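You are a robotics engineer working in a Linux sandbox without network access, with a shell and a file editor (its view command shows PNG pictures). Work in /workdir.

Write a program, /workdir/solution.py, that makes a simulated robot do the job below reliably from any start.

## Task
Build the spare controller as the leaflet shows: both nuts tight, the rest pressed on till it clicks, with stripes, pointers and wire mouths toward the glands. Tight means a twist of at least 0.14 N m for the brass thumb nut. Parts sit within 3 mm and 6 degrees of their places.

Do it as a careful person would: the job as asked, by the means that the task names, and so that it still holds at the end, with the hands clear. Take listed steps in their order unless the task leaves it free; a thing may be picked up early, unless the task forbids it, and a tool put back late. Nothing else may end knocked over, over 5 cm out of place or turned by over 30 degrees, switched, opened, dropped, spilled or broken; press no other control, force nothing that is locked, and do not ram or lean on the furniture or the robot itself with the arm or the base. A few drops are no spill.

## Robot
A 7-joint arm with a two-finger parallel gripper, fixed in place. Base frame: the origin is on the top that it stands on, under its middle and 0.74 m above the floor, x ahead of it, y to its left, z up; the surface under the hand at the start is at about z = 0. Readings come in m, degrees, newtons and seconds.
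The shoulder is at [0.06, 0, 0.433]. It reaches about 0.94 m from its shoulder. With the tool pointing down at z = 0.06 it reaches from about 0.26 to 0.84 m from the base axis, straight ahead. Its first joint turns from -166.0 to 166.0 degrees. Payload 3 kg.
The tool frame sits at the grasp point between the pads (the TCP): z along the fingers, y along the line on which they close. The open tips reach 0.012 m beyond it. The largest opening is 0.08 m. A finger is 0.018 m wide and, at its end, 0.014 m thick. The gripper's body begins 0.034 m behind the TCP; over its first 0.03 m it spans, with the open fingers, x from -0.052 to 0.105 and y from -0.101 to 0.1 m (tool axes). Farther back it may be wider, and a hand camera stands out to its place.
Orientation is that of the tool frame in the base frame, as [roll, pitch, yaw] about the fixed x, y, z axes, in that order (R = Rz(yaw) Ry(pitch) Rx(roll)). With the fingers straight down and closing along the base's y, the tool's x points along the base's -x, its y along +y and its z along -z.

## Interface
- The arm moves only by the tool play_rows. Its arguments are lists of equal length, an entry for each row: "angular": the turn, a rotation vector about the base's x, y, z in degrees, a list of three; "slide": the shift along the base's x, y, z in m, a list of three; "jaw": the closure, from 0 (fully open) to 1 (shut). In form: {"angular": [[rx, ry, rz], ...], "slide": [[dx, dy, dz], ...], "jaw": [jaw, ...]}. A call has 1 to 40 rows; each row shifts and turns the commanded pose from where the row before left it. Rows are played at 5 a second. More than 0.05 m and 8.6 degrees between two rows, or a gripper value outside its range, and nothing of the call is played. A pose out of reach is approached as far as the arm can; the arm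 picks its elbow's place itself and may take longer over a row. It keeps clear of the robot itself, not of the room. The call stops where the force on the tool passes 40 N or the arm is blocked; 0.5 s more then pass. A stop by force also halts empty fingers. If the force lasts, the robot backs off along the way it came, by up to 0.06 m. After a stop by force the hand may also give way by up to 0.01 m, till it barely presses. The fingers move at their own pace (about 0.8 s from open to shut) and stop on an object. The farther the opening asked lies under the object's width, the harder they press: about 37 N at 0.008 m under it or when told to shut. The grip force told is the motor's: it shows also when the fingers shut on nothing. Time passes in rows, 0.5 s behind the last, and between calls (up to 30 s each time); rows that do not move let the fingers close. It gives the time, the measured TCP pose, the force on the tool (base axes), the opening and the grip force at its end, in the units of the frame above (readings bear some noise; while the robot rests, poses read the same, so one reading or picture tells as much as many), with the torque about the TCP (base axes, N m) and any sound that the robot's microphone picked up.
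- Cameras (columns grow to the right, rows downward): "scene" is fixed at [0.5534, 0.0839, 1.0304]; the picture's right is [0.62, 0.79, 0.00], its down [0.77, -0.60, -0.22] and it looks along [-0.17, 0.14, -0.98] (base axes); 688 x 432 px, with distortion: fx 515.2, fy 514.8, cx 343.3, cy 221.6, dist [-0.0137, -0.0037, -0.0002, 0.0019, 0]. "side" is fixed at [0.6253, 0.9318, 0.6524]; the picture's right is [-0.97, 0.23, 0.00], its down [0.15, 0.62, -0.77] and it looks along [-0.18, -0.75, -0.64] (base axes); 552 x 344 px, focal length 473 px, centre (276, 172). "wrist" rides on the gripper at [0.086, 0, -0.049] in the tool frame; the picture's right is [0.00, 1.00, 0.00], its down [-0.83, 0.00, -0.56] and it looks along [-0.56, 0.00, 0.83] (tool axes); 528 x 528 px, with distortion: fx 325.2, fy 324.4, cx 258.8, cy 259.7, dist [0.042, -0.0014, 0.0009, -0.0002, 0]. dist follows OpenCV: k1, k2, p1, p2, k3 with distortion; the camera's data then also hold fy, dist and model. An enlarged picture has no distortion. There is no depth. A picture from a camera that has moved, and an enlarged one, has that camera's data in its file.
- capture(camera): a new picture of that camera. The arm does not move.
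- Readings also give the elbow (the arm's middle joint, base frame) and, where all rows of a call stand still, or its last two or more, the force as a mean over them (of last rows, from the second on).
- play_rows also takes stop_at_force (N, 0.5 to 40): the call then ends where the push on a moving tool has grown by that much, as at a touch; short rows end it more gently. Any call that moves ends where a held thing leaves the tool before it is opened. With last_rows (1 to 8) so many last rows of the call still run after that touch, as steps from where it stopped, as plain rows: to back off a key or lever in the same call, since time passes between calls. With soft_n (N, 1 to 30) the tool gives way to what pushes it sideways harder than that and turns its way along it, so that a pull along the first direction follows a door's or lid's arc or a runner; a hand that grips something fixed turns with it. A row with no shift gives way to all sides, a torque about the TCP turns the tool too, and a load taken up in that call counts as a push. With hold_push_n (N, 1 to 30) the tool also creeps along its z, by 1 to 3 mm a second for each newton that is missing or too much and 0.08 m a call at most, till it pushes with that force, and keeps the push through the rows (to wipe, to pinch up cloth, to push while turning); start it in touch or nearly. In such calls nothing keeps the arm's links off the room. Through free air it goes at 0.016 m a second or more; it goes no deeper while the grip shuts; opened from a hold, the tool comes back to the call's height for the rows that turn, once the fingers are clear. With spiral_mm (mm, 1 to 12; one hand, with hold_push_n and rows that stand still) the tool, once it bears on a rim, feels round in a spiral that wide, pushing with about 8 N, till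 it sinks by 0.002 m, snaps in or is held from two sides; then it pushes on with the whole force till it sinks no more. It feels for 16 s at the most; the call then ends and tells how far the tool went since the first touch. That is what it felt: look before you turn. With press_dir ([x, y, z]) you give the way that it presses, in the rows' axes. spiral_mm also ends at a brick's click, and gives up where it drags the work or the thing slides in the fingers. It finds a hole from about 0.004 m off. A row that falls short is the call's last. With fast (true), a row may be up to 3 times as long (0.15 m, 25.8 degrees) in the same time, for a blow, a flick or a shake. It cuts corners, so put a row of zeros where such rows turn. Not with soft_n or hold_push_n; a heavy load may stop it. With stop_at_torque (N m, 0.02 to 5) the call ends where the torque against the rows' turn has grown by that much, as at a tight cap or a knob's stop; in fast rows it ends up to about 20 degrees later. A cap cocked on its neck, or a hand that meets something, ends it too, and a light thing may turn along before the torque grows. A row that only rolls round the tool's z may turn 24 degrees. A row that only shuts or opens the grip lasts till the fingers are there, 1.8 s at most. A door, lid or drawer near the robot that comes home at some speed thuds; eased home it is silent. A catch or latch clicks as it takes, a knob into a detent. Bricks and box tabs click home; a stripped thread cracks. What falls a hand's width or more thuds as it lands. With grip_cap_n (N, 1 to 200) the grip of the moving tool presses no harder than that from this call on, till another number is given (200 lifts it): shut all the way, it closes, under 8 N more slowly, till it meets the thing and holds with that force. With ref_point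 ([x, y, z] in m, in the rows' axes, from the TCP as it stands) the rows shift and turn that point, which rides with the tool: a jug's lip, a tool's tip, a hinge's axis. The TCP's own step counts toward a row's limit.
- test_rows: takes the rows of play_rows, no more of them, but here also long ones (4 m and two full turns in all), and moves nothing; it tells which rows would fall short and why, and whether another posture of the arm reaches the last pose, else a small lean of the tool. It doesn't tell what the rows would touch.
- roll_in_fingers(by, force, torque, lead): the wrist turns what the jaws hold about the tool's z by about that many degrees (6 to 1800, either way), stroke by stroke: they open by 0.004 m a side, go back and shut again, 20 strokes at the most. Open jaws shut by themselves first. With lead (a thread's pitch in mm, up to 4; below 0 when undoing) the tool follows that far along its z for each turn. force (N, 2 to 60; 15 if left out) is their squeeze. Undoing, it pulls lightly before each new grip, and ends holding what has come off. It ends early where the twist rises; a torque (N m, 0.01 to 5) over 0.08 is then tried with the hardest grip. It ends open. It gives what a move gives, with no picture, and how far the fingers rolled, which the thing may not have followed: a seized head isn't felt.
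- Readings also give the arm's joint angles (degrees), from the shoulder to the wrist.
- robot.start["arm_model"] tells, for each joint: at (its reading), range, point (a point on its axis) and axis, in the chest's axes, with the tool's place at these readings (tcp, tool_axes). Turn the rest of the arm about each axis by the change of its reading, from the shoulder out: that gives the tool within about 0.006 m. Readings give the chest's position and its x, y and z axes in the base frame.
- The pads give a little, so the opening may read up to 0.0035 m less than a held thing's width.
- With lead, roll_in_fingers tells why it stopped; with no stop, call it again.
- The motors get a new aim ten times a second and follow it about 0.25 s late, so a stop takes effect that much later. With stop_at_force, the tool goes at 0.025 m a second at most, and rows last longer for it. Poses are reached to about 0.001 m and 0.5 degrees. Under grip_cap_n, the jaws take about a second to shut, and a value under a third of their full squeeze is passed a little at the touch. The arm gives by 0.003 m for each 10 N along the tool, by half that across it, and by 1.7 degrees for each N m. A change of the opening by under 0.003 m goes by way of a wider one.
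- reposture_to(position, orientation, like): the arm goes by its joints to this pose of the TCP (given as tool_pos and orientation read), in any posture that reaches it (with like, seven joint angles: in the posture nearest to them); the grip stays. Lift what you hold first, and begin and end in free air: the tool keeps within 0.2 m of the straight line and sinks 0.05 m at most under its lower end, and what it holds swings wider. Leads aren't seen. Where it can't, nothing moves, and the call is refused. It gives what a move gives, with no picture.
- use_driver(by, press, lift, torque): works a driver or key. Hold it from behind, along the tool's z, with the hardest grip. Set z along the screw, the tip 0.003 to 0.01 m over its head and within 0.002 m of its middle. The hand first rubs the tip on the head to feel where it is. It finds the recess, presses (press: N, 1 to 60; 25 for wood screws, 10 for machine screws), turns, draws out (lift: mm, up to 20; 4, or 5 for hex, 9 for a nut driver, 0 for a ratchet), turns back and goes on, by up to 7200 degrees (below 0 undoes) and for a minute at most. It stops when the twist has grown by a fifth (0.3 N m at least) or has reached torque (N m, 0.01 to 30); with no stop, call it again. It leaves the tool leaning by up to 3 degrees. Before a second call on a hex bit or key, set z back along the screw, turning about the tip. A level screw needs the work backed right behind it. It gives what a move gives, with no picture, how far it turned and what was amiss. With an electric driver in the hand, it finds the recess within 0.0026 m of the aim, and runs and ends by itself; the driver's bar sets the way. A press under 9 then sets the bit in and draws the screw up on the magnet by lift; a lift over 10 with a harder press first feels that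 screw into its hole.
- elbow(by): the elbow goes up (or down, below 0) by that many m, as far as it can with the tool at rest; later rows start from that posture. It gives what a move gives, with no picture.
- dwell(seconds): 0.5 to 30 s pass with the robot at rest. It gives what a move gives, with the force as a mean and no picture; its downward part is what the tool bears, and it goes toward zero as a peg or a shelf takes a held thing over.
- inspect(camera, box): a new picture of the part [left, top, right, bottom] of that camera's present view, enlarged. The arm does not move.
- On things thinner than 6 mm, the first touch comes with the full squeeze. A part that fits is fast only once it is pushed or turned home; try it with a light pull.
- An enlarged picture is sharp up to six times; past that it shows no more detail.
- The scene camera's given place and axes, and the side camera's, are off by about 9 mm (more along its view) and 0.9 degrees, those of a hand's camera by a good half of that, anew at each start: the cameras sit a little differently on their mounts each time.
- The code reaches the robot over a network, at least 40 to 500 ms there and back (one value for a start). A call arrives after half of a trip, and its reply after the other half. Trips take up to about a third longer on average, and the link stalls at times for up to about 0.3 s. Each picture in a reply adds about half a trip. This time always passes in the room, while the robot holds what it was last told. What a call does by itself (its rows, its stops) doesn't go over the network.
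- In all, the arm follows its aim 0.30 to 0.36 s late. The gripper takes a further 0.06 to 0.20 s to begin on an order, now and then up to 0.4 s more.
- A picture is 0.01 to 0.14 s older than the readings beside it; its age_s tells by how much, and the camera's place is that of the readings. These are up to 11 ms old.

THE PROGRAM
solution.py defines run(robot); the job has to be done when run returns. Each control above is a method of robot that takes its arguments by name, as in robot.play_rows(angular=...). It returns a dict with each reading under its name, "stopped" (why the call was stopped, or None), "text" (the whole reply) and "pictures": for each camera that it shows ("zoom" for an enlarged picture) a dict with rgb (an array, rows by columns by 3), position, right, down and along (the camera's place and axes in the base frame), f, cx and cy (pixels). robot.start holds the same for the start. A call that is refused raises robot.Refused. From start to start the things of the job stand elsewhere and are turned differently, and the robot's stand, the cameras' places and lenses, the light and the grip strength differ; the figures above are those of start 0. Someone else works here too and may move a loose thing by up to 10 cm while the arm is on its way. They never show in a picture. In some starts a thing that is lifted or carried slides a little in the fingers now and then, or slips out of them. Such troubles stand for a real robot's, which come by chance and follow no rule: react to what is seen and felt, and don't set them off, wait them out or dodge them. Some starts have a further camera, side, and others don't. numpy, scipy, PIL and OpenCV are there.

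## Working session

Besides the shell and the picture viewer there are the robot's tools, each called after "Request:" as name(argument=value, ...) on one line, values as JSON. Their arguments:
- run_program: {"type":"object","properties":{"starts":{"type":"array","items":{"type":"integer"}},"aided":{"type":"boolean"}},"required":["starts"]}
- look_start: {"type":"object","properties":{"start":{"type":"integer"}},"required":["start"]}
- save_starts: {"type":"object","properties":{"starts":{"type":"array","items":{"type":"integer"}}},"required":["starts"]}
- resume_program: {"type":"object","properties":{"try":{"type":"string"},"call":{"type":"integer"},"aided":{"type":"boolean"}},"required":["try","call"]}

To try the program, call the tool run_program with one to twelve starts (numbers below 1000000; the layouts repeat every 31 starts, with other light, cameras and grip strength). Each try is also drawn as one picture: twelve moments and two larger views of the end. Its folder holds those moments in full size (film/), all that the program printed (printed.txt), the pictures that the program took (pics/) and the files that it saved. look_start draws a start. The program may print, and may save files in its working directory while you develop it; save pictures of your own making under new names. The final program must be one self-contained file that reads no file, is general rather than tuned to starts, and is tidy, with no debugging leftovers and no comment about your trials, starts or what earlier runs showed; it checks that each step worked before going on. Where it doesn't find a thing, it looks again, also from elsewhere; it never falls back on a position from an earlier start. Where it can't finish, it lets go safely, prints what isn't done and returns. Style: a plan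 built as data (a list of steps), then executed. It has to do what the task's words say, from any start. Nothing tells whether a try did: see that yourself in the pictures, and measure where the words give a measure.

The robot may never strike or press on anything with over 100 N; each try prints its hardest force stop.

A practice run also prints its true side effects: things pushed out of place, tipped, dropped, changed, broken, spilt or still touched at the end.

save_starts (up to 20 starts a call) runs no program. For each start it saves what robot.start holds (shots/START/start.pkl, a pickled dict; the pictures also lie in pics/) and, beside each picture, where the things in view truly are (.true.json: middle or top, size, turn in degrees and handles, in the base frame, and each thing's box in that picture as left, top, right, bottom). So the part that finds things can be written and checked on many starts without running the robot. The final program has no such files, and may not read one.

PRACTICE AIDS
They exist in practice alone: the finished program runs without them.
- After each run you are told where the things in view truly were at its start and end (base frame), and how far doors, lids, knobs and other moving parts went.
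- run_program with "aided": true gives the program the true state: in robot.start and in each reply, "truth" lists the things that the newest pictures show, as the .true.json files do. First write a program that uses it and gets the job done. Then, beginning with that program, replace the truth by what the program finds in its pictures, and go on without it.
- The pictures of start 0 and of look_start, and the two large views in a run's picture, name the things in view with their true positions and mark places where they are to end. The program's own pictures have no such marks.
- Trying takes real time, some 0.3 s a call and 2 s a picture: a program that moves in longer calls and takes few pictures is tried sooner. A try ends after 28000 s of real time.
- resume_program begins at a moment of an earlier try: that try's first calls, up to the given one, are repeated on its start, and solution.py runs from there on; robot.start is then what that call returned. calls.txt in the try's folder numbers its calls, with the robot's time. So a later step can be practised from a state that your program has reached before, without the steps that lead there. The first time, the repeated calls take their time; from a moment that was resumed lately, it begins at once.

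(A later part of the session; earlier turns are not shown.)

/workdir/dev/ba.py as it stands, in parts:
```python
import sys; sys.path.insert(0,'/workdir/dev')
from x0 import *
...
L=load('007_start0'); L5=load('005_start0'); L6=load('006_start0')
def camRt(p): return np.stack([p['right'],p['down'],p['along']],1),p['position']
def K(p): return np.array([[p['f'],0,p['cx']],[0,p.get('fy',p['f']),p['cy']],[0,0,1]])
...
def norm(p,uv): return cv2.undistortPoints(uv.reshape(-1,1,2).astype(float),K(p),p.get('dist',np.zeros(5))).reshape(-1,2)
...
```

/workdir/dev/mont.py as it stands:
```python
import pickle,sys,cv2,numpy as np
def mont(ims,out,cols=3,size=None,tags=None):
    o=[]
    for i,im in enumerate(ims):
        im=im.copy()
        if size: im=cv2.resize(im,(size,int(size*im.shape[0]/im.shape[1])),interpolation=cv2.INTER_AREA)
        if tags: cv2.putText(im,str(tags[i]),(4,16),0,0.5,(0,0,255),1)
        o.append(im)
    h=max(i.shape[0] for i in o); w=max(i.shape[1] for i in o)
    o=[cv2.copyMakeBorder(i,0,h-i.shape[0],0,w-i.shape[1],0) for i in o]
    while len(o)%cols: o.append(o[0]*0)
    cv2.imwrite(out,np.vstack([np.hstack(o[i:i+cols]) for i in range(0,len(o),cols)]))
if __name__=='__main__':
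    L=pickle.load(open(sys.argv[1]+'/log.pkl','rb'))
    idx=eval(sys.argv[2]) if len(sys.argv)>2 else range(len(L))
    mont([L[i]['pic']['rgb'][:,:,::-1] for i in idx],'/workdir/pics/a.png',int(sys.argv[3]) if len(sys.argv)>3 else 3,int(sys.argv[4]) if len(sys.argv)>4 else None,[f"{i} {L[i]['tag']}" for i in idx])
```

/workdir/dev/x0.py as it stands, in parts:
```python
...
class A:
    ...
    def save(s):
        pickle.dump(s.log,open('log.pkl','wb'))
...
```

View /workdir/pics/a.png

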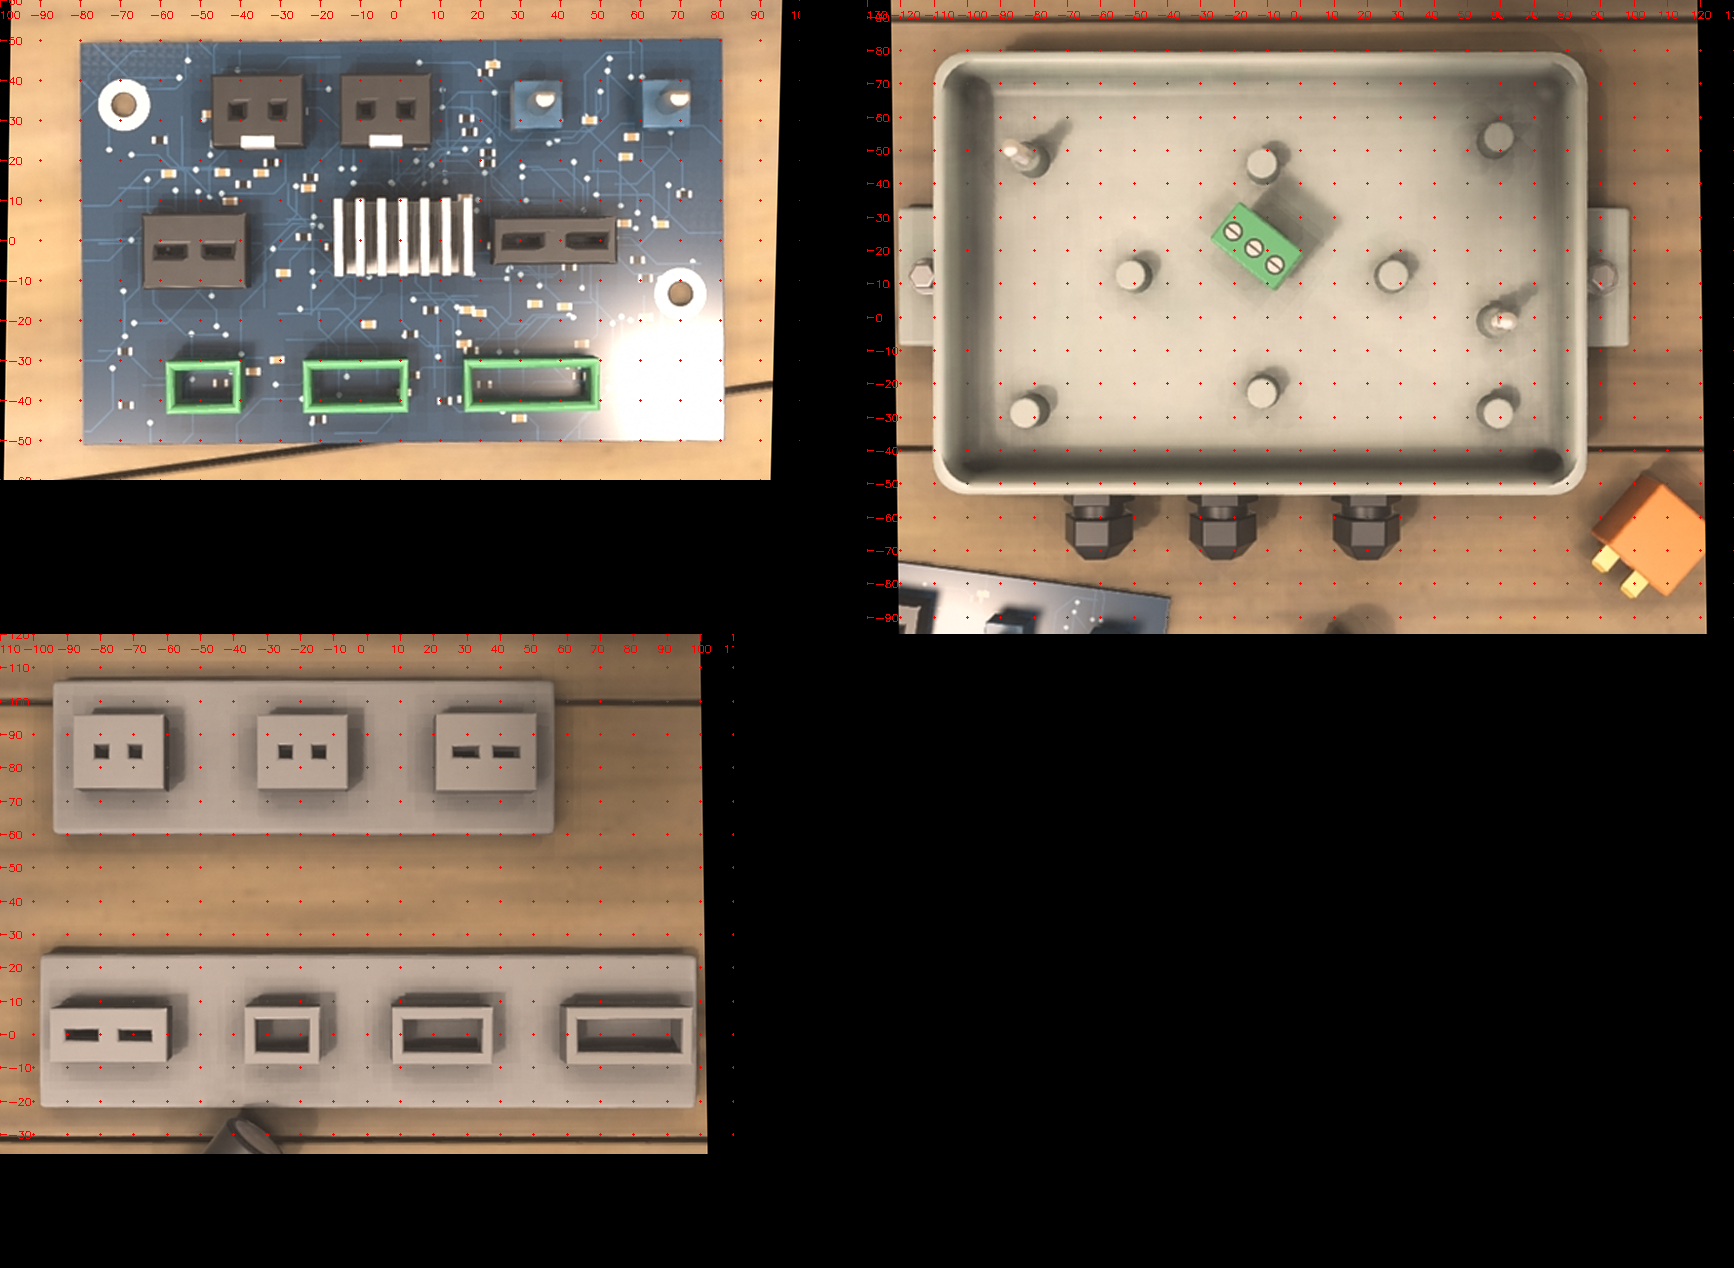

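```bash
cd /workdir; mkdir -p src; cat > src/01_geom.py <<'E'
import itertools

import cv2
import numpy as np
from scipy.spatial.transform import Rotation

# ---------------------------------------------------------------- geometry
# Lengths are in mm and angles in degrees. A pose is a 4 x 4 matrix.

X, Y, Z = np.eye(3)


def unit(v):
    return v / np.maximum(np.linalg.norm(v, axis=-1, keepdims=True), 1e-12)


def shift(*xyz):
    pose = np.eye(4)
    pose[:3, 3] = np.hstack(xyz)
    return pose


def turn(rotvec):
    pose = np.eye(4)
    pose[:3, :3] = cv2.Rodrigues(np.radians(np.asarray(rotvec, float)))[0]
    return pose


def inverse(pose):
    return np.linalg.inv(pose)


def apply(pose, points):
    return np.asarray(points) @ pose[:3, :3].T + pose[:3, 3]


def nudged(pose, twist):
    """The pose shifted by twist[:3] and turned about its own origin by twist[3:]."""
    moved = turn(twist[3:]) @ pose
    moved[:3, 3] = pose[:3, 3] + twist[:3]
    return moved


def twist_between(a, b):
    """The twist with which nudged() takes pose a to pose b."""
    rotvec = Rotation.from_matrix(b[:3, :3] @ a[:3, :3].T).as_rotvec(degrees=True)
    return np.r_[b[:3, 3] - a[:3, 3], rotvec]


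def gap(a, b):
    """The distance and the angle between two poses."""
    twist = twist_between(a, b)
    return np.linalg.norm(twist[:3]), np.linalg.norm(twist[3:])


def angle(u, v):
    return np.degrees(np.arccos(np.clip(unit(u) @ unit(v), -1, 1)))


def heading(v):
    return np.degrees(np.arctan2(v[1], v[0]))


def flat(x, y, yaw, z=0.0):
    return shift(x, y, z) @ turn(Z * yaw)


class Solid:
    """A convex prism: an anticlockwise outline drawn from z0 to z1, then placed."""

    def __init__(self, outline, z0, z1, paint, place=None, taper=1.0, bevel=0.0):
        outline = np.asarray(outline, float)
        count, middle = len(outline), outline.mean(0)
        low = np.c_[outline, np.full(count, z0)]
        high = np.c_[middle + (outline - middle) * taper, np.full(count, z1)]
        self.corners = apply(np.eye(4) if place is None else place, np.r_[low, high])
        self.paint, self.bevel = paint, bevel
        ring = [(i, (i + 1) % count) for i in range(count)]
        self.faces = [[i, j, j + count, i + count] for i, j in ring]
        self.faces += [list(range(count))[::-1], list(range(count, 2 * count))]
        a, b, c = (self.corners[[face[k] for face in self.faces]] for k in range(3))
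        self.normals = unit(np.cross(b - a, c - b))
        self.offsets = (self.normals * a).sum(1)
        # Each edge: its two corners, then the two faces that meet in it.
        self.edges = np.array([edge for i, j in ring for edge in (
            (i, j, i, count), (i + count, j + count, i, count + 1), (j, j + count, i, j))])


def oblong(x, y, width, depth, radius=0.0):
    signs = np.array([(1, 1), (-1, 1), (-1, -1), (1, -1)])
    corners = (x, y) + signs * (width / 2 - radius, depth / 2 - radius)
    if not radius:
        return corners
    arcs = np.radians(90 * np.arange(4)[:, None] + np.linspace(0, 90, 5))
    return (corners[:, None] + radius * np.stack([np.cos(arcs), np.sin(arcs)], -1)).reshape(-1, 2)


def circle(x, y, diameter, sides=24):
    around = np.radians(np.arange(sides) * 360 / sides)
    return (x, y) + diameter / 2 * np.c_[np.cos(around), np.sin(around)]


def block(x, y, width, depth, z0, z1, paint, **more):
    return Solid(oblong(x, y, width, depth), z0, z1, paint, **more)


def post(x, y, diameter, z0, z1, paint, sides=24, **more):
    return Solid(circle(x, y, diameter, sides), z0, z1, paint, **more)


def mark(outline, z, paint, place=None):
    """A flat patch on a face."""
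    return Solid(outline, z - 0.01, z + 0.03, paint, place)


class Shape:
    """A thing made of solids, with sample points along its edges."""

    def __init__(self, solids, spacing=1.0):
        self.solids = solids
        most = max(len(s.offsets) for s in solids)
        filled = [np.arange(most) % len(s.offsets) for s in solids]
        self.normals = np.array([s.normals[k] for s, k in zip(solids, filled)])
        self.offsets = np.array([s.offsets[k] for s, k in zip(solids, filled)])
        self.corners = np.concatenate([s.corners for s in solids])
        self.middle = (self.corners.min(0) + self.corners.max(0)) / 2
        self.radius = np.linalg.norm(self.corners - self.middle, axis=1).max()
        self.ends = np.concatenate([s.corners[s.edges[:, :2]] for s in solids])
        sides = np.concatenate([s.normals[s.edges[:, 2:]] for s in solids])
        bevels = np.concatenate([np.full(len(s.edges), s.bevel) for s in solids])
        lengths = np.linalg.norm(self.ends[:, 1] - self.ends[:, 0], axis=1)
        counts = np.diff(np.round(np.r_[0, np.cumsum(lengths * (lengths > 0.1))] / spacing)).astype(int)
        self.edge_of = np.repeat(np.arange(len(counts)), counts)
        self.part_way = np.concatenate([(np.arange(n) + 1) / (n + 1) for n in counts])
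        a, b = self.ends[self.edge_of].transpose(1, 0, 2)
        self.points = a + (b - a) * self.part_way[:, None]
        self.tangents = unit(b - a)
        self.sides, self.bevels = sides[self.edge_of], bevels[self.edge_of]
        self.sharp = (self.sides[:, 0] * self.sides[:, 1]).sum(1) < 0.8

    def hides(self, points, eye):
        """Which of the points (in the shape's frame) it hides from the eye."""
        hidden = np.zeros(len(points), bool)
        rays = eye - points
        for solid in self.solids:
            room = solid.offsets - points @ solid.normals.T
            rate = rays @ solid.normals.T
            reached = room / np.where(np.abs(rate) < 1e-9, 1e-9, rate)
            enter = np.where(rate <= -1e-9, reached, 0).max(1)
            leave = np.where(rate > -1e-9, reached, 1).min(1)
            hidden |= (leave - enter) * np.linalg.norm(rays, axis=1) > 0.02
        return hidden

    def edges_seen(self, eye):
        """The visible edge samples: their numbers, places and outward ways across the view."""
        sight = unit(eye - self.points)
        facing = np.einsum("nkj,nj->nk", self.sides, sight) > 0
        outline = facing[:, 0] != facing[:, 1]
        across = np.cross(self.tangents, sight)
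        seen = (outline | facing.all(1) & self.sharp) & (np.linalg.norm(across, axis=1) > 0.25)
        seen = np.flatnonzero(seen)
        outward = self.sides[seen].sum(1)
        across = unit(across[seen])
        across *= np.where((across * outward).sum(1) < 0, -1, 1)[:, None]
        points = self.points[seen]
        clear = ~self.hides(points + 0.12 * unit(outward), eye)
        rounding = np.where(outline[seen, None], across, unit(outward)) - outward
        points = points + (self.bevels * self.sharp)[seen, None] * rounding
        return seen[clear], points[clear], across[clear]

    def distance(self, points):
        """A lower bound of each point's distance from the shape (in its frame)."""
        return np.min([(points @ s.normals.T - s.offsets).max(-1) for s in self.solids], axis=0)
E
cat > src/03_view.py <<'E'


# ---------------------------------------------------------------- pictures and edge fitting

class View:
    """One picture without distortion, and the pose of its camera."""

    def __init__(self, picture, mount=None):
        self.rgb, self.focus = picture["rgb"], float(picture["f"])
        self.centre = np.array([picture["cx"], picture["cy"]], float)
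        if "dist" in picture:
            ideal = np.array([[self.focus, 0, self.centre[0]], [0, self.focus, self.centre[1]], Z])
            real = ideal.copy()
            real[1, 1] = picture.get("fy", self.focus)
            self.rgb = cv2.undistort(self.rgb, real, np.asarray(picture["dist"], float), None, ideal)
        axes = np.stack([picture[name] for name in ("right", "down", "along")], 1)
        self.told = shift(1000 * np.asarray(picture["position"]))
        self.told[:3, :3] = Rotation.from_matrix(axes).as_matrix()
        self.pose = self.told if mount is None else self.told @ mount
        self.size = np.array(self.rgb.shape[1::-1])
        self.blurs = {}

    @property
    def eye(self):
        return self.pose[:3, 3]

    def project(self, points):
        seen = (points - self.eye) @ self.pose[:3, :3]
        return self.centre + self.focus * seen[..., :2] / np.maximum(seen[..., 2:], 1.0)

    def rays(self, pixels):
        pixels = (np.asarray(pixels, float) - self.centre) / self.focus
        return unit(np.concatenate([pixels, np.ones_like(pixels[..., :1])], -1) @ self.pose[:3, :3].T)

    def on_level(self, pixels, z):
        rays = self.rays(pixels)
        return self.eye + rays * (z - self.eye[2]) / np.minimum(rays[..., 2:], -1e-3)

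    def shows(self, points, border=3):
        pixels = self.project(points)
        return ((pixels > border) & (pixels < self.size - 1 - border)).all(-1)

    def scale(self, point):
        """Pixels for each mm at that point."""
        return self.focus / max((point - self.eye) @ self.pose[:3, 2], 1.0)

    def blurred(self, sigma):
        level = max(0, round(2 * np.log2(max(sigma, 0.1) / 0.7)))
        if level not in self.blurs:
            self.blurs[level] = cv2.GaussianBlur(self.rgb.astype(np.float32), (0, 0), 0.7 * 2 ** (level / 2))
        return self.blurs[level]


def sample(image, pixels):
    """The image's values at a two-dimensional array of pixel places."""
    return cv2.remap(image, pixels.astype(np.float32), None, cv2.INTER_LINEAR, borderMode=cv2.BORDER_REPLICATE)


class EdgeSearch:
    """The colour steps that a view shows beside the edges of a placed shape."""

    def __init__(self, view, shape, pose, reach, others=()):
        self.view = view
        seen, points, across = shape.edges_seen(apply(inverse(pose), view.eye))
        world = apply(pose, points)
        keep = view.shows(world, 5)
        for other, place in others:
            back = inverse(place)
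            keep &= ~other.hides(apply(back, world), apply(back, view.eye))
        self.seen, self.points, world = seen[keep], points[keep], world[keep]
        self.across = across[keep] @ pose[:3, :3].T
        self.levels, self.strength = np.zeros((2, len(world), 1))
        if not len(world):
            return
        scale = view.scale(world.mean(0))
        step = max(reach / 12, 0.7 / scale)
        count = int(np.ceil(reach / step)) + 2
        steps = step * np.arange(-count, count + 1)
        line = world[:, None] + self.across[:, None] * steps[:, None]
        along = (shape.tangents[self.seen] @ pose[:3, :3].T)[:, None] * max(0.3, 1.5 / scale)
        image = view.blurred(0.6 * step * scale)
        colours = sum(sample(image, view.project(line + k * along)) for k in (-1, 0, 1)) / 3
        rise = np.linalg.norm(colours[:, 2:] - colours[:, :-2], axis=2)
        contrast = (rise / (colours[:, 1:-1].mean(2) + 40))[:, 1:-1]
        before, here, after = rise[:, :-2], rise[:, 1:-1], rise[:, 2:]
        peak = (here > before) & (here >= after) & view.shows(line[:, 2:-2])
        fraction = 0.5 * (before - after) / np.minimum(before - 2 * here + after, -1e-6)
        self.strength = peak * contrast ** 2 / (contrast ** 2 + 0.07 ** 2)
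        self.strength *= np.sqrt(contrast / (contrast + 0.3))
        self.levels = (world * self.across).sum(1)[:, None] + steps[2:-2] + step * fraction * peak

    def match(self, world, width):
        """For each sample at its present place: the way to the best step, and its weight."""
        misses = self.levels - (world * self.across).sum(1)[:, None]
        weights = self.strength / (1 + (misses / width) ** 2) ** 2
        best = np.arange(len(world)), weights.argmax(1)
        return misses[best], weights[best]

    def slopes(self, world, origin):
        """How the samples move across their edges under a twist about the origin."""
        return np.c_[self.across, np.radians(np.cross(world - origin, self.across))]


def fit_edges(shape, pose, views, reaches, spread=(5, 5, 5, 20, 20, 20), axes=None, others=()):
    """Refine a pose on the views' edges, within the spread (along the axes) of the guess.

    Returns the pose and the mean support of its edges."""
    axes = np.kron(np.eye(2), np.eye(3) if axes is None else axes)
    prior = axes @ np.diag(np.asarray(spread, float) ** -2) @ axes.T
    guess, support = pose, 0.0
    for reach in reaches:
        searches = [EdgeSearch(view, shape, pose, reach, others) for view in views]
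        for width in reach * np.array([0.8, 0.6, 0.45, 0.35, 0.3]):
            normal, pull, supports = prior.copy(), prior @ twist_between(pose, guess), []
            for search in searches:
                world = apply(pose, search.points)
                misses, weights = search.match(world, width)
                slopes = search.slopes(world, pose[:3, 3])
                normal += slopes.T * weights @ slopes / width ** 2
                pull += slopes.T @ (weights * misses) / width ** 2
                supports.append(weights)
            pose = nudged(pose, np.linalg.solve(normal, pull))
        support = np.concatenate(supports).sum() / max(1, sum(map(len, supports)))
    return pose, support
E
cat > dev/tools.py <<'E'
import sys,glob,pickle,os
sys.path.insert(0,'/workdir/dev')
from mont import mont
def use(g,*pats):
    for f in sorted(glob.glob('/workdir/src/*.py')):
        if not pats or os.path.basename(f)[:2] in pats: exec(compile(open(f).read(),f,'exec'),g)
use(globals(),'01','03')
np.set_printoptions(precision=2,suppress=True,linewidth=200)
def load(r): return pickle.load(open(glob.glob(f'/workdir/runs/{r}*/log.pkl')[0],'rb'))
def draw(view,items,zoom=1,crop=None):
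    im=cv2.resize(view.rgb[:,:,::-1],None,fx=zoom,fy=zoom,interpolation=cv2.INTER_CUBIC).copy()
    for shape,pose in items:
        s,p,a=shape.edges_seen(apply(inverse(pose),view.eye))
        for u in (view.project(apply(pose,p))+.5)*zoom-.5:
            if abs(u).max()<5000: cv2.circle(im,tuple(int(round(x*8)) for x in u),4,(255,0,255),-1,cv2.LINE_AA,3)
    if crop:
        shape,pose=items[0]; c=(view.project(apply(pose,shape.middle))*zoom).astype(int); r=int(shape.radius*crop*view.scale(pose[:3,3])*zoom)
        im=cv2.getRectSubPix(im,(2*r,2*r),(float(c[0]),float(c[1])))
    return im
def measure(make,par,free,groups,reaches=(3,2,1.5,1,.7,.5),spacing=1.0,mount=None):
    """groups: list of [pose, views, spread]; fits the named dims"""
    par=dict(par); free=list(free); p0=np.array([par[k] for k in free],float); n=len(free); guess=[g[0] for g in groups]
    for reach in reaches:
        sh=Shape(make(par),spacing); D=[]
        for k in free:
            s2=Shape(make({**par,k:par[k]+.01}),spacing*50); d=(s2.ends-sh.ends)[sh.edge_of]/.01
            D.append(d[:,0]+(d[:,1]-d[:,0])*sh.part_way[:,None])
        D=np.array(D).reshape(n,-1,3); S=[[EdgeSearch(v,sh,g[0],reach) for v in g[1]] for g in groups]; dp=np.zeros(n); cur=np.array([par[k] for k in free],float)
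        nv=sum(len(s) for s in S); off=np.zeros((nv,3))
        for width in reach*np.array([.8,.6,.45,.35,.3]):
            m=n+6*len(groups)+3*nv; N=np.zeros((m,m)); b=np.zeros(m); N[:n,:n]=np.eye(n)/4; b[:n]=(p0-cur-dp)/4; W=[]; vi=0
            for gi,g in enumerate(groups):
                sl=slice(n+6*gi,n+6*gi+6); pr=np.diag(np.array(g[2],float)**-2); N[sl,sl]+=pr; b[sl]+=pr@twist_between(g[0],guess[gi])
                for s in S[gi]:
                    w=apply(g[0],s.points+np.einsum('k,knj->nj',dp,D[:,s.seen]))+off[vi]; mi,we=s.match(w,width)
                    J=np.zeros((len(w),m)); J[:,:n]=np.einsum('knj,nj->nk',D[:,s.seen]@g[0][:3,:3].T,s.across); J[:,sl]=s.slopes(w,g[0][:3,3])
                    o=n+6*len(groups)+3*vi; J[:,o:o+3]=s.across; k=len(w)*.02/width**2+1; N[o:o+3,o:o+3]+=np.eye(3)*k; b[o:o+3]-=off[vi]*k; vi+=1
                    N+=J.T*we@J/width**2; b+=J.T@(we*mi)/width**2; W.append(we)
            x=np.linalg.solve(N,b); dp+=x[:n]; off+=x[n+6*len(groups):].reshape(-1,3)
            for gi,g in enumerate(groups): g[0]=nudged(g[0],x[n+6*gi:n+6*gi+6])
        for k,d in zip(free,dp): par[k]+=d
    sd=np.sqrt(np.diag(np.linalg.inv(N)))[:n]
    print(' '.join(f"{k}={par[k]:.2f}"+('?' if s>.1 else '') for k,s in zip(free,sd)),'support',np.concatenate(W).mean().round(2))
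    for g in groups: print('   pose',g[0][:3,3],Rotation.from_matrix(g[0][:3,:3]).as_euler('xyz',degrees=True))
    return par
def calib(shape,pose,views,mount,reaches=(4,3,2,1.5,1,.7,.5),spread=(20,20,1e-3,1e-3,1e-3,10)):
    guess=pose
    for reach in reaches:
        for v in views: v.pose=v.told@mount
        S=[EdgeSearch(v,shape,pose,reach) for v in views]
        for width in reach*np.array([.8,.6,.45,.35,.3]):
            N=np.diag(np.r_[spread,[10]*3,[2]*3].astype(float)**-2); b=N@np.r_[twist_between(pose,guess),twist_between(mount,np.eye(4))]; W=[]
            for s in S:
                v=s.view; now=v.told@mount; w=apply(v.pose@inverse(now)@pose,s.points); mi,we=s.match(w,width)
                J=np.c_[s.slopes(w,pose[:3,3]),-s.slopes(w,v.eye)@np.kron(np.eye(2),v.told[:3,:3])]
                N+=J.T*we@J/width**2; b+=J.T@(we*mi)/width**2; W.append(we)
            x=np.linalg.solve(N,b); pose=nudged(pose,x[:6]); mount=nudged(mount,x[6:])
    for v in views: v.pose=v.told@mount
    print('mount',twist_between(np.eye(4),mount),'pose',pose[:3,3],heading(pose[:3,0]),[w.mean().round(2) for w in W])
    return pose,mount
E
cat > dev/m1.py <<'E'
from tools import *
L=load('007');L5=load('005');L6=load('006')
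x=np.load('dev/mount0.npy'); M=shift(x[:3]*1000)@turn(np.degrees(x[3:6]))
def board(p):
    g=type('g',(),p); t=g.t
    S=[block(0,0,g.W,g.D,0,t,'blue')]
    for x,y in ((g.h1x,g.h1y),(g.h2x,g.h2y)): S+=[mark(circle(x,y,g.ring),t,'m'),mark(circle(x,y,g.hole),t+.05,'m')]
    for x in (g.c1,g.c2): S+=[block(x,g.cy,g.cw,g.cd,t,g.sz,'k'),mark(oblong(x,g.cy-g.my,g.mw,g.md),g.sz,'w')]
    S+=[block(g.rx,g.ry,g.rw,g.rd,t,g.sz,'k'),block(g.fx,g.fy,g.fw,g.fd,t,g.sz,'k')]
    for x,w in ((g.p2,g.w2),(g.p3,g.w3),(g.p4,g.w4)): S+=[block(x,g.py,w,g.pd,t,g.pz,'g'),mark(oblong(x,g.py,w-2*g.wall,g.pd-2*g.wall),g.pz,'k')]
    for x in (g.k1,g.k2): S+=[block(x,g.ky,g.kw,g.kw,t,g.kz,'b'),post(x,g.ky,g.sd,g.kz,g.st,'m',12)]
    S+=[block(g.hx+i*g.hp,g.hy,g.ht,g.hd,t,g.hz,'m') for i in range(-3,4)]
    return S
P=dict(W=166,D=104,t=2.2,h1x=-72,h1y=35,h2x=72,h2y=-14,ring=13,hole=6.5,c1=-36,c2=-4,cy=32,cw=22,cd=18,sz=10,my=7.5,mw=8,md=3,rx=-52,ry=-3,rw=25,rd=18,fx=38,fy=0,fw=30,fd=11,p2=-50,p3=-12,p4=32,w2=18.5,w3=26,w4=33.5,py=-37,pd=13,pz=10,wall=2,k1=34,k2=67,ky=34,kw=12,kz=8,sd=6,st=18,hx=0,hy=0,hp=5,ht=2,hd=18,hz=26)
V=[View(l['pic'],M) for l in L[:12]+[L5[1],L6[11],L5[0],L5[2]]]
T=flat(531,401,-143)
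fr=[k for k in P if k not in('W','D')]
G=[[T,V,(5,5,1e-3,1e-3,1e-3,3)]]
P=measure(board,P,fr,G,spacing=1.5)
for i in range(2):
    G[0][0],M=calib(Shape(board(P),1.5),G[0][0],V,M,reaches=(1,.7,.5))
    P=measure(board,P,fr,G,reaches=(1,.7,.5),spacing=1.5)
np.save('dev/M0.npy',M)
sh=Shape(board(P),1.5)
mont([draw(V[i],[(sh,G[0][0])],1.5) for i in (7,13)],'pics/a.png',2)
E
time python3 dev/m1.py
```

```text
t=2.43 h1x=-71.71 h1y=35.89 h2x=71.63 h2y=-13.95 ring=13.46 hole=6.60 c1=-35.97 c2=-4.00 cy=32.59 cw=21.91 cd=17.55 sz=10.58 my=7.40 mw=8.11 md=2.75 rx=-51.96 ry=-2.34 rw=24.94 rd=18.43 fx=38.30 fy=-0.05 fw=30.55 fd=10.79 p2=-50.02 p3=-12.02 p4=31.96 w2=18.42 w3=26.05 w4=33.63 py=-36.06 pd=12.95 pz=10.62 wall=1.86 k1=33.99 k2=65.99 ky=33.94 kw=11.87 kz=10.54 sd=4.27 st=20.88 hx=-0.01 hy=1.02 hp=5.00 ht=1.96 hd=17.89 hz=26.69 support 0.39
   pose [530.36 400.88  -0.  ] [   0.     -0.   -142.58]
mount [ 2.03 -0.09 10.75 -0.4   0.03 -0.82] pose [530.35 400.87   0.  ] -142.60890025765278 [np.float64(0.46), np.float64(0.53), np.float64(0.48), np.float64(0.46), np.float64(0.25), np.float64(0.45), np.float64(0.24), np.float64(0.32), np.float64(0.24), np.float64(0.38), np.float64(0.24), np.float64(0.18), np.float64(0.33), np.float64(0.29), np.float64(0.34), np.float64(0.3)]
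t=2.43 h1x=-71.73 h1y=35.91 h2x=71.67 h2y=-13.94 ring=13.45 hole=6.60 c1=-36.01 c2=-4.02 cy=32.63 cw=21.92 cd=17.55 sz=10.52 my=7.40 mw=8.13 md=2.75 rx=-52.00 ry=-2.31 rw=24.94 rd=18.42 fx=38.31 fy=-0.03 fw=30.58 fd=10.80 p2=-50.07 p3=-12.04 p4=31.97 w2=18.43 w3=26.07 w4=33.65 py=-36.07 pd=12.96 pz=10.56 wall=1.85 k1=34.00 k2=66.03 ky=33.98 kw=11.87 kz=10.48 sd=4.27 st=20.91 hx=-0.02 hy=1.05 hp=5.00 ht=1.96 hd=17.89 hz=26.65 support 0.39
   pose [530.33 400.87   0.  ] [   0.     -0.   -142.61]
mount [ 2.05 -0.1  10.7  -0.4   0.03 -0.81] pose [530.33 400.88   0.  ] -142.62057076925817 [np.float64(0.46), np.float64(0.53), np.float64(0.46), np.float64(0.48), np.float64(0.25), np.float64(0.45), np.float64(0.24), np.float64(0.31), np.float64(0.25), np.float64(0.39), np.float64(0.25), np.float64(0.16), np.float64(0.33), np.float64(0.29), np.float64(0.35), np.float64(0.3)]
t=2.44 h1x=-71.74 h1y=35.92 h2x=71.68 h2y=-13.93 ring=13.46 hole=6.60 c1=-36.03 c2=-4.03 cy=32.64 cw=21.93 cd=17.56 sz=10.51 my=7.40 mw=8.14 md=2.75 rx=-52.01 ry=-2.31 rw=24.95 rd=18.44 fx=38.32 fy=-0.03 fw=30.59 fd=10.81 p2=-50.08 p3=-12.05 p4=31.98 w2=18.44 w3=26.08 w4=33.66 py=-36.08 pd=12.97 pz=10.55 wall=1.85 k1=34.01 k2=66.04 ky=33.99 kw=11.87 kz=10.47 sd=4.27 st=20.94 hx=-0.03 hy=1.05 hp=5.00 ht=1.96 hd=17.90 hz=26.65 support 0.39
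   pose [530.32 400.87   0.  ] [   0.     -0.   -142.62]
real	0m20.142s
user	0m26.579s
sys	0m0.260s
```

View /workdir/pics/a.png

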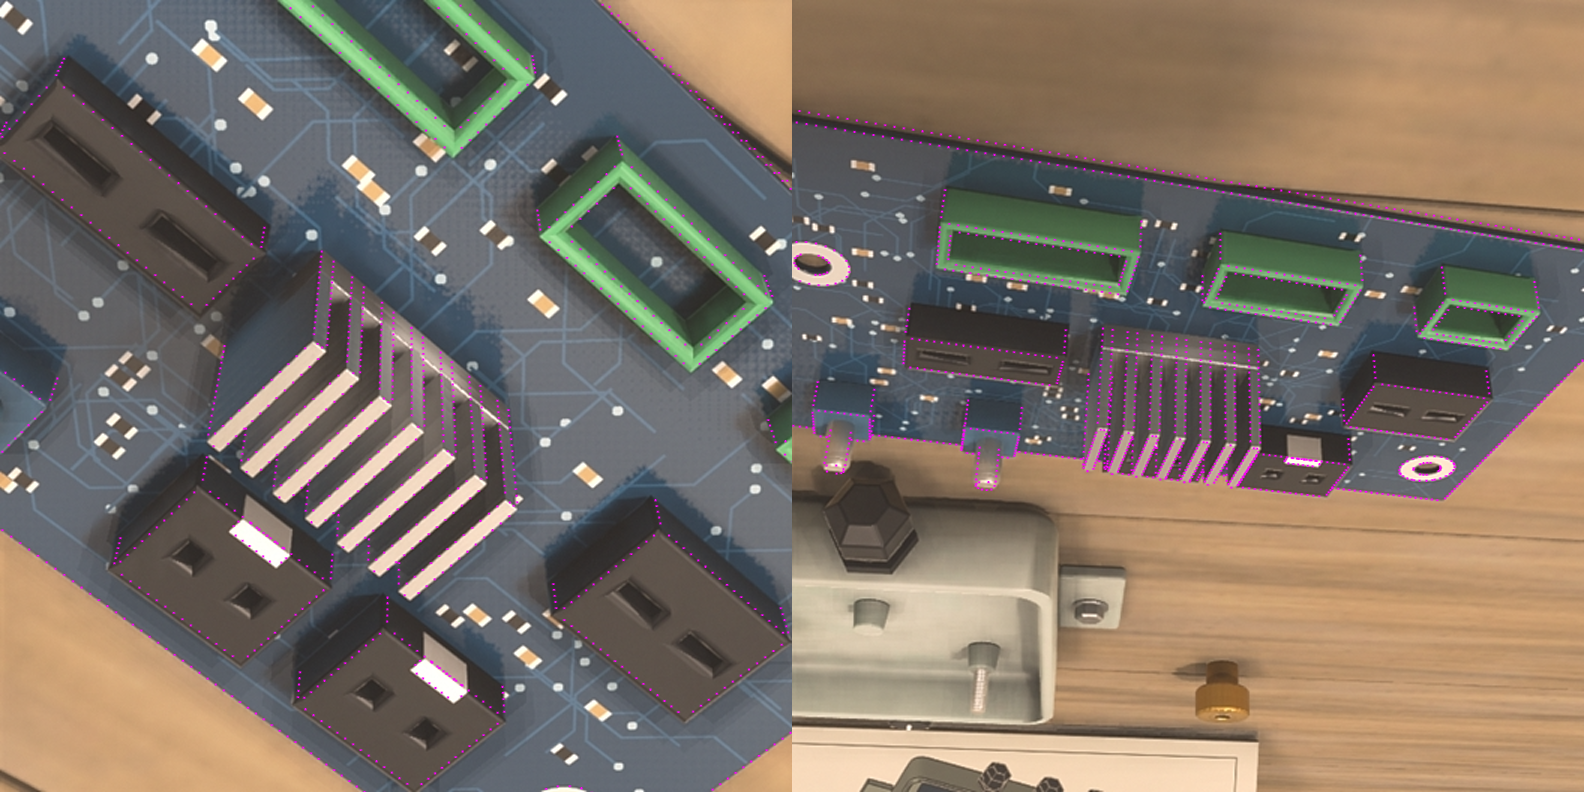

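```bash
cd /workdir; cat > dev/m2.py <<'E'
from tools import *
L=load('007');L5=load('005');L6=load('006')
M=np.load('dev/M0.npy')
A=[];b=[]
for l in L+L5+L6:
    if l['pic']['rgb'].shape[0]!=528: continue
    A.append(np.c_[l['R'],np.eye(3)]); b.append((l['pic']['position']-l['p'])*1000)
A=np.vstack(A);b=np.hstack(b);x=np.linalg.lstsq(A,b,rcond=None)[0]; print('cam in tool, world offset',x,(A@x-b).reshape(-1,3).std(0))
def G(p): return type('g',(),p)
FRONT=turn(X*90)
def relay(p):
    g=G(p); return [block(0,0,g.w,g.d,0,g.h,'o',bevel=.7)]+[block(s*g.px,0,g.pw,g.pt,-g.pl,0,'m') for s in(-1,1)]
def fuse(p):
    g=G(p); return [block(0,0,g.w,g.d,0,g.h,'o',bevel=.6),block(0,0,g.w2,g.d2,g.h,g.h2,'o',bevel=.5)]+[block(s*g.px,0,g.pw,g.pt,-g.pl,0,'m') for s in(-1,1)]
def cap(p):
    g=G(p); return [post(0,0,g.w,0,g.h,'k',32,bevel=1),mark(circle(0,0,g.top),g.h,'m')]+[block(s*g.px,0,g.pw,g.pw,-g.pl,0,'m') for s in(-1,1)]
def plug(p):
    g=G(p); return [block(0,g.by,g.w,g.d,0,g.h,'o',bevel=.6),block(0,0,g.fw,g.fd,-g.pl,0,'g')]+[mark(circle(s*g.pitch,g.sy,g.sd),g.h,'m') for s in(-1,0,1)]+[mark(oblong(s*g.pitch,g.mz,g.mw,g.mh),g.d/2-g.by,'k',FRONT) for s in(-1,0,1)]
def knob(p):
    g=G(p); return [post(0,0,g.w,0,g.h,'k',32,bevel=.8),mark(oblong(0,-g.py,g.pw,g.pl),g.h,'w'),mark(oblong(0,g.sz,g.pw,g.sl),g.w/2+.2,'w',FRONT)]
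def nut(p):
    g=G(p); return [post(0,0,g.c,0,g.z,'k',32),post(0,0,g.w,g.z,g.h,'k',32,bevel=.7),mark(circle(0,0,g.hole),g.h,'w')]
ims=[]
def do(make,P,T,ls,spread=(3,3,.3,1,1,8),fixed=(),reaches=(2,1.5,1,.7,.5,.3)):
    V=[View(l['pic'],M) for l in ls]; Gr=[[T,V,spread]]
    P=measure(make,P,[k for k in P if k not in fixed],Gr,reaches,.5); sh=Shape(make(P),1.2)
    ims.extend(draw(v,[(sh,Gr[0][0])],1,1.05) for v in V[:3]); return P
def lying(x,y,z,axis,back,roll=0): return shift(x,y,z)@turn(Z*axis)@turn(Y*90)@turn(Z*(90+roll))@shift(0,0,-back)
do(relay,dict(w=24,d=18,h=24,px=5,pw=5,pt=1.5,pl=7.5),lying(405,190,9.3,-87,8),L5[5:7])
do(fuse,dict(w=28,d=8,h=18,w2=29,d2=9,h2=21,px=8,pw=8,pt=1.5,pl=7.5),lying(279,218,4.5,6,7),L5[7:9])
do(cap,dict(w=22,h=33,top=17,px=4.5,pw=1.8,pl=7.5),lying(348,112,11.3,-82,13),L5[3:5],spread=(3,3,.3,8,8,8))
do(plug,dict(w=24,d=14,by=0,h=17,fw=21,fd=8,pl=7.5,pitch=7.6,sy=0,sd=5.4,mz=8,mw=5,mh=6),flat(554,211,6,15.8),[L6[i] for i in (8,9,6,7)])
do(knob,dict(w=15.5,h=17,py=3.5,pw=1.2,pl=7,sz=9,sl=14),flat(421,335,-123,.3),L5[13:15])
do(nut,dict(c=11,z=9,w=19,h=19,hole=5.5),flat(445,286,0,.3),[L6[10]]+L5[15:17])
mont(ims,'pics/a.png',5,340)
E
time python3 dev/m2.py
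```

```text
cam in tool, world offset [ 86.02   0.03 -48.81  -0.49  -0.14   0.73] [0.18 0.16 0.18]
w=23.94 d=17.74 h=24.94 px=5.99 pw=5.99 pt=1.36 pl=7.35 support 0.42
   pose [403.97 198.36   9.94] [89.89  0.11  3.34]
w=28.03 d=8.28 h=18.01 w2=29.26 d2=9.16 h2=21.04 px=8.02 pw=8.01 pt=1.34 pl=7.44 support 0.49
   pose [271.86 217.63   4.66] [88.87  0.32 96.02]
w=22.02 h=34.18 top=17.17 px=5.89? pw=0.00 pl=7.61? support 0.31
   pose [345.88 125.4   11.54] [89.36  5.58  7.74]
w=23.39 d=13.99 by=-0.04 h=16.75 fw=21.64 fd=8.04 pl=5.81 pitch=7.64 sy=0.67 sd=5.15 mz=7.32 mw=5.12 mh=5.07 support 0.3
   pose [553.31 210.64  16.11] [-0.37  0.13  6.26]
w=14.99 h=17.88 py=3.40? pw=-0.03 pl=7.03? sz=8.98? sl=13.88? support 0.25
   pose [420.28 334.74   0.11] [  -1.45   -1.52 -129.48]
c=11.65 z=9.10 w=18.98 h=19.14 hole=5.93 support 0.17
   pose [444.71 285.49   0.32] [-0.07  0.2  -0.29]
real	0m2.425s
user	0m2.513s
sys	0m0.128s
```

View /workdir/pics/a.png

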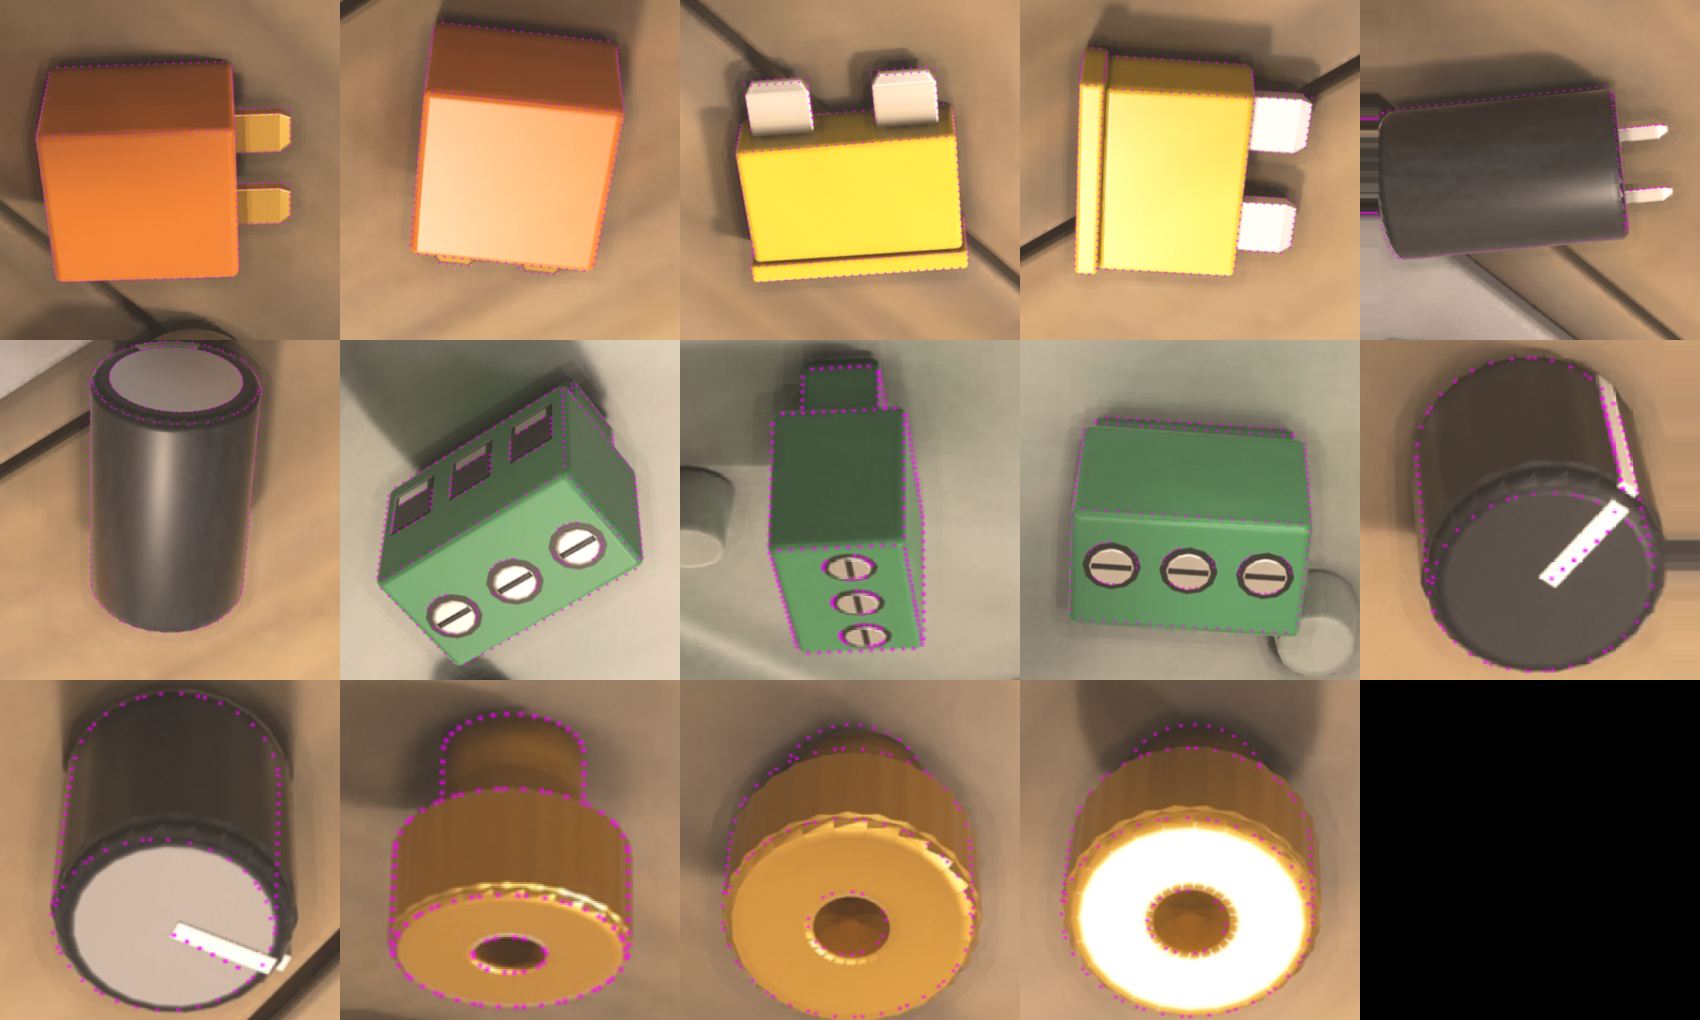

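```bash
cd /workdir; python3 - <<'E'
s=open('src/03_view.py').read()
s=s.replace('''    def __init__(self, picture, mount=None):''','''    def __init__(self, picture, tool, mount):''')
s=s.replace('''        axes = np.stack([picture[name] for name in ("right", "down", "along")], 1)
        self.told = shift(1000 * np.asarray(picture["position"]))
        self.told[:3, :3] = Rotation.from_matrix(axes).as_matrix()
        self.pose = self.told if mount is None else self.told @ mount
''','''        self.tool, self.pose = tool, tool @ mount
''')
s=s.replace('''class View:
    """One picture without distortion, and the pose of its camera."""''','''def camera_pose(picture):
    pose = shift(1000 * np.asarray(picture["position"]))
    axes = np.stack([picture[name] for name in ("right", "down", "along")], 1)
    pose[:3, :3] = Rotation.from_matrix(axes).as_matrix()
    return pose


class View:
    """One picture without distortion, from a camera on that mount of the tool."""''')
open('src/03_view.py','w').write(s)
s=open('dev/tools.py').read()
s=s.replace("v.told","v.tool").replace("twist_between(mount,np.eye(4))","twist_between(mount,NOM)").replace("twist_between(np.eye(4),mount)","twist_between(NOM,mount)").replace("[w.mean().round(2) for w in W]","np.array([w.mean() for w in W])")
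s+='''
NOM=shift(86,0,-49)@turn(Y*-34.2)@turn(Z*90)
def TP(l):
    T=shift(l['p']*1000); T[:3,:3]=l['R']; return T
def VW(l,M): return View(l['pic'],TP(l),M)
def G(p): return type('g',(),p)
'''
open('dev/tools.py','w').write(s)
s=open('dev/m1.py').read()
s=s.replace("x=np.load('dev/mount0.npy'); M=shift(x[:3]*1000)@turn(np.degrees(x[3:6]))","M=NOM@shift(2,-.1,10.7)@turn([-.4,0,-.8])").replace("View(l['pic'],M)","VW(l,M)")
s=s.replace("    return S","""    for x,y,px,w,d in ((g.c1s,g.cys,g.cpx,g.cs,g.cs),(g.c2s,g.cys,g.cpx,g.cs,g.cs),(g.rxs,g.rys,g.rpx,g.rs,g.rt),(g.fxs,g.fys,g.fpx,g.fs,g.ft)):
        S+=[mark(oblong(x+s*px,y,w,d),g.sz,'k') for s in(-1,1)]
    return S""").replace("P=dict(W","P=dict(c1s=-36,c2s=-4,cys=33,cpx=5,cs=4,rxs=-52,rys=-2,rpx=6,rs=8,rt=3.5,fxs=38,fys=0,fpx=8,fs=10,ft=3.5,W").replace("M0.npy","M0t.npy")
open('dev/m1.py','w').write(s)
E
python3 dev/m1.py | tail -3
cat > dev/m3.py <<'E'
from tools import *
L=load('007');L5=load('005');L6=load('006')
M=np.load('dev/M0t.npy')
ims=[]
def case(p):
    g=G(p); S=[]
    o=oblong(0,0,g.W,g.D,g.r); i=oblong(0,0,g.W-2*g.t,g.D-2*g.t,g.r-g.t)
    for k in range(len(o)):
        j=(k+1)%len(o); S.append(Solid([o[k],o[j],i[j],i[k]],g.H-3,g.H,'c'))
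    S+=[post(x,y,g.pd,g.fz,g.pz,'c',16,taper=g.tp/g.pd) for x,y in ((-g.a,-g.b),(g.a,-g.b),(g.a,g.b),(0,g.c),(0,-g.c),(g.e,0),(-g.e,0),(g.s1x,g.s1y),(g.s2x,g.s2y))]
    S+=[post(x,y,g.sd,g.pz,g.sz,'m',12) for x,y in ((g.s1x,g.s1y),(g.s2x,g.s2y))]
    S+=[block(s*(g.W/2+g.fl/2),0,g.fl,g.fw,0,g.ft,'c') for s in (-1,1)]
    return S
V=[VW(l,M) for l in L[12:16]+[L6[4],L6[9],L6[11],L6[7],L6[6]]]
Gr=[[flat(547.5,215.3,-135),V,(5,5,1e-3,1e-3,1e-3,2)]]
P=dict(W=191,D=129,r=10,t=3,H=26,pd=10,tp=8,fz=8,pz=15,a=72,b=42,c=35,e=40,s1x=-72,s1y=36,s2x=72,s2y=-14,sd=5,sz=32,fl=20,fw=44,ft=3)
P=measure(case,P,P,Gr,(5,4,3,2,1.5,1,.7),1.5); sh=Shape(case(P),2); ims+=[draw(V[i],[(sh,Gr[0][0])]) for i in (1,2,5,6)]
def short(p):
    g=G(p); S=[block(0,0,156,48,0,g.t,'h',bevel=1)]
    for x,w,d,px,sw,sd in ((g.x1,g.w1,g.d1,5,g.s,g.s),(g.x2,g.w1,g.d1,5,g.s,g.s),(g.x3,g.w3,g.d3,6,g.sw,g.sd)):
        S+=[block(x,g.y,w,d,g.t,g.h,'h')]+[mark(oblong(x+s*px,g.y,sw,sd),g.h,'k') for s in(-1,1)]
    return S
def long(p):
    g=G(p); S=[block(0,0,204,48,0,g.t,'h',bevel=1)]
    S+=[block(g.x1,g.y,g.w1,g.d1,g.t,g.h,'h')]+[mark(oblong(g.x1+s*8,g.y,g.sw,g.sd),g.h,'k') for s in(-1,1)]
    for x,n in((g.x2,2),(g.x3,3),(g.x4,4)): S+=[block(x,g.y,n*7.62+g.w,g.d,g.t,g.h,'h'),mark(oblong(x,g.y,n*7.62+g.iw,g.id),g.h,'k')]
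    return S
V=[VW(l,M) for l in L[16:20]+[L6[5]]]
for f,T,P in((short,flat(424,0,-135),dict(t=6,h=14,y=0,x1=-55,x2=0,x3=55,w1=27,d1=22,w3=30,d3=23,s=4,sw=8,sd=3.5)),(long,flat(350,46,-135),dict(t=6,h=14,y=0,x1=-77,x2=-26,x3=23,x4=78,w1=35,d1=16,sw=10,sd=3.5,w=7,d=17,iw=1,id=10))):
    Gr=[[T,V,(2,2,1e-3,1e-3,1e-3,2)]]; P=measure(f,P,P,Gr,(3,2,1.5,1,.7),1.5); ims.append(draw(V[2],[(Shape(f(P),2),Gr[0][0])]))
mont(ims,'pics/a.png',3)
E
python3 dev/m3.py
```

```text
mount [-5.3   2.33  9.23  0.59 -0.56 -0.79] pose [530.82 400.94  -0.  ] -142.4511209697326 [0.38 0.5  0.44 0.47 0.35 0.37 0.27 0.38 0.31 0.24 0.27 0.34 0.19 0.15 0.28 0.31]
c1s=-36.11 c2s=-4.07 cys=32.89 cpx=5.00 cs=4.89 rxs=-52.15 rys=-2.21 rpx=5.97 rs=8.67 rt=4.12 fxs=38.00 fys=-0.10 fpx=7.99 fs=10.79 ft=4.33 t=1.94 h1x=-71.78 h1y=35.91 h2x=71.69 h2y=-13.96 ring=13.46 hole=6.59 c1=-36.12 c2=-4.08 cy=32.64 cw=21.95 cd=17.57 sz=9.78 my=7.41 mw=8.15 md=2.75 rx=-52.10 ry=-2.41 rw=24.98 rd=18.52 fx=38.31 fy=-0.33 fw=30.57 fd=11.39 p2=-50.12 p3=-12.06 p4=32.00 w2=18.43 w3=26.09 w4=33.73 py=-36.17 pd=12.99 pz=9.82 wall=1.88 k1=34.02 k2=66.11 ky=34.02 kw=11.89 kz=9.66 sd=4.30 st=20.03 hx=-0.05 hy=0.98 hp=5.01 ht=1.96 hd=17.95 hz=25.88 support 0.38
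   pose [530.84 400.95  -0.  ] [   0.      0.   -142.47]
W=191.69 D=129.64 r=9.72 t=3.37 H=25.69 pd=10.91 tp=8.84 fz=8.22 pz=16.04 a=72.05 b=42.02 c=36.00 e=40.02 s1x=-72.02 s1y=36.18 s2x=72.05 s2y=-13.99 sd=4.88 sz=29.50 fl=19.91 fw=43.52 ft=4.63 support 0.23
   pose [548.05 215.68   0.  ] [  -0.     -0.   -134.92]
t=4.99 h=13.71 y=0.07 x1=-55.06 x2=0.08 x3=55.19 w1=26.92 d1=21.96 w3=29.95 d3=22.95 s=4.25 sw=8.16 sd=3.47 support 0.43
   pose [424.5    0.08   0.  ] [   0.      0.   -134.94]
t=4.25 h=13.23 y=0.08 x1=-77.92 x2=-25.75 x3=22.47 x4=78.56 w1=35.05 d1=15.97 sw=10.03 sd=3.44 w=7.09 d=16.97 iw=0.90 id=10.06 support 0.44
   pose [350.29  46.23   0.  ] [   0.      0.   -134.93]
```

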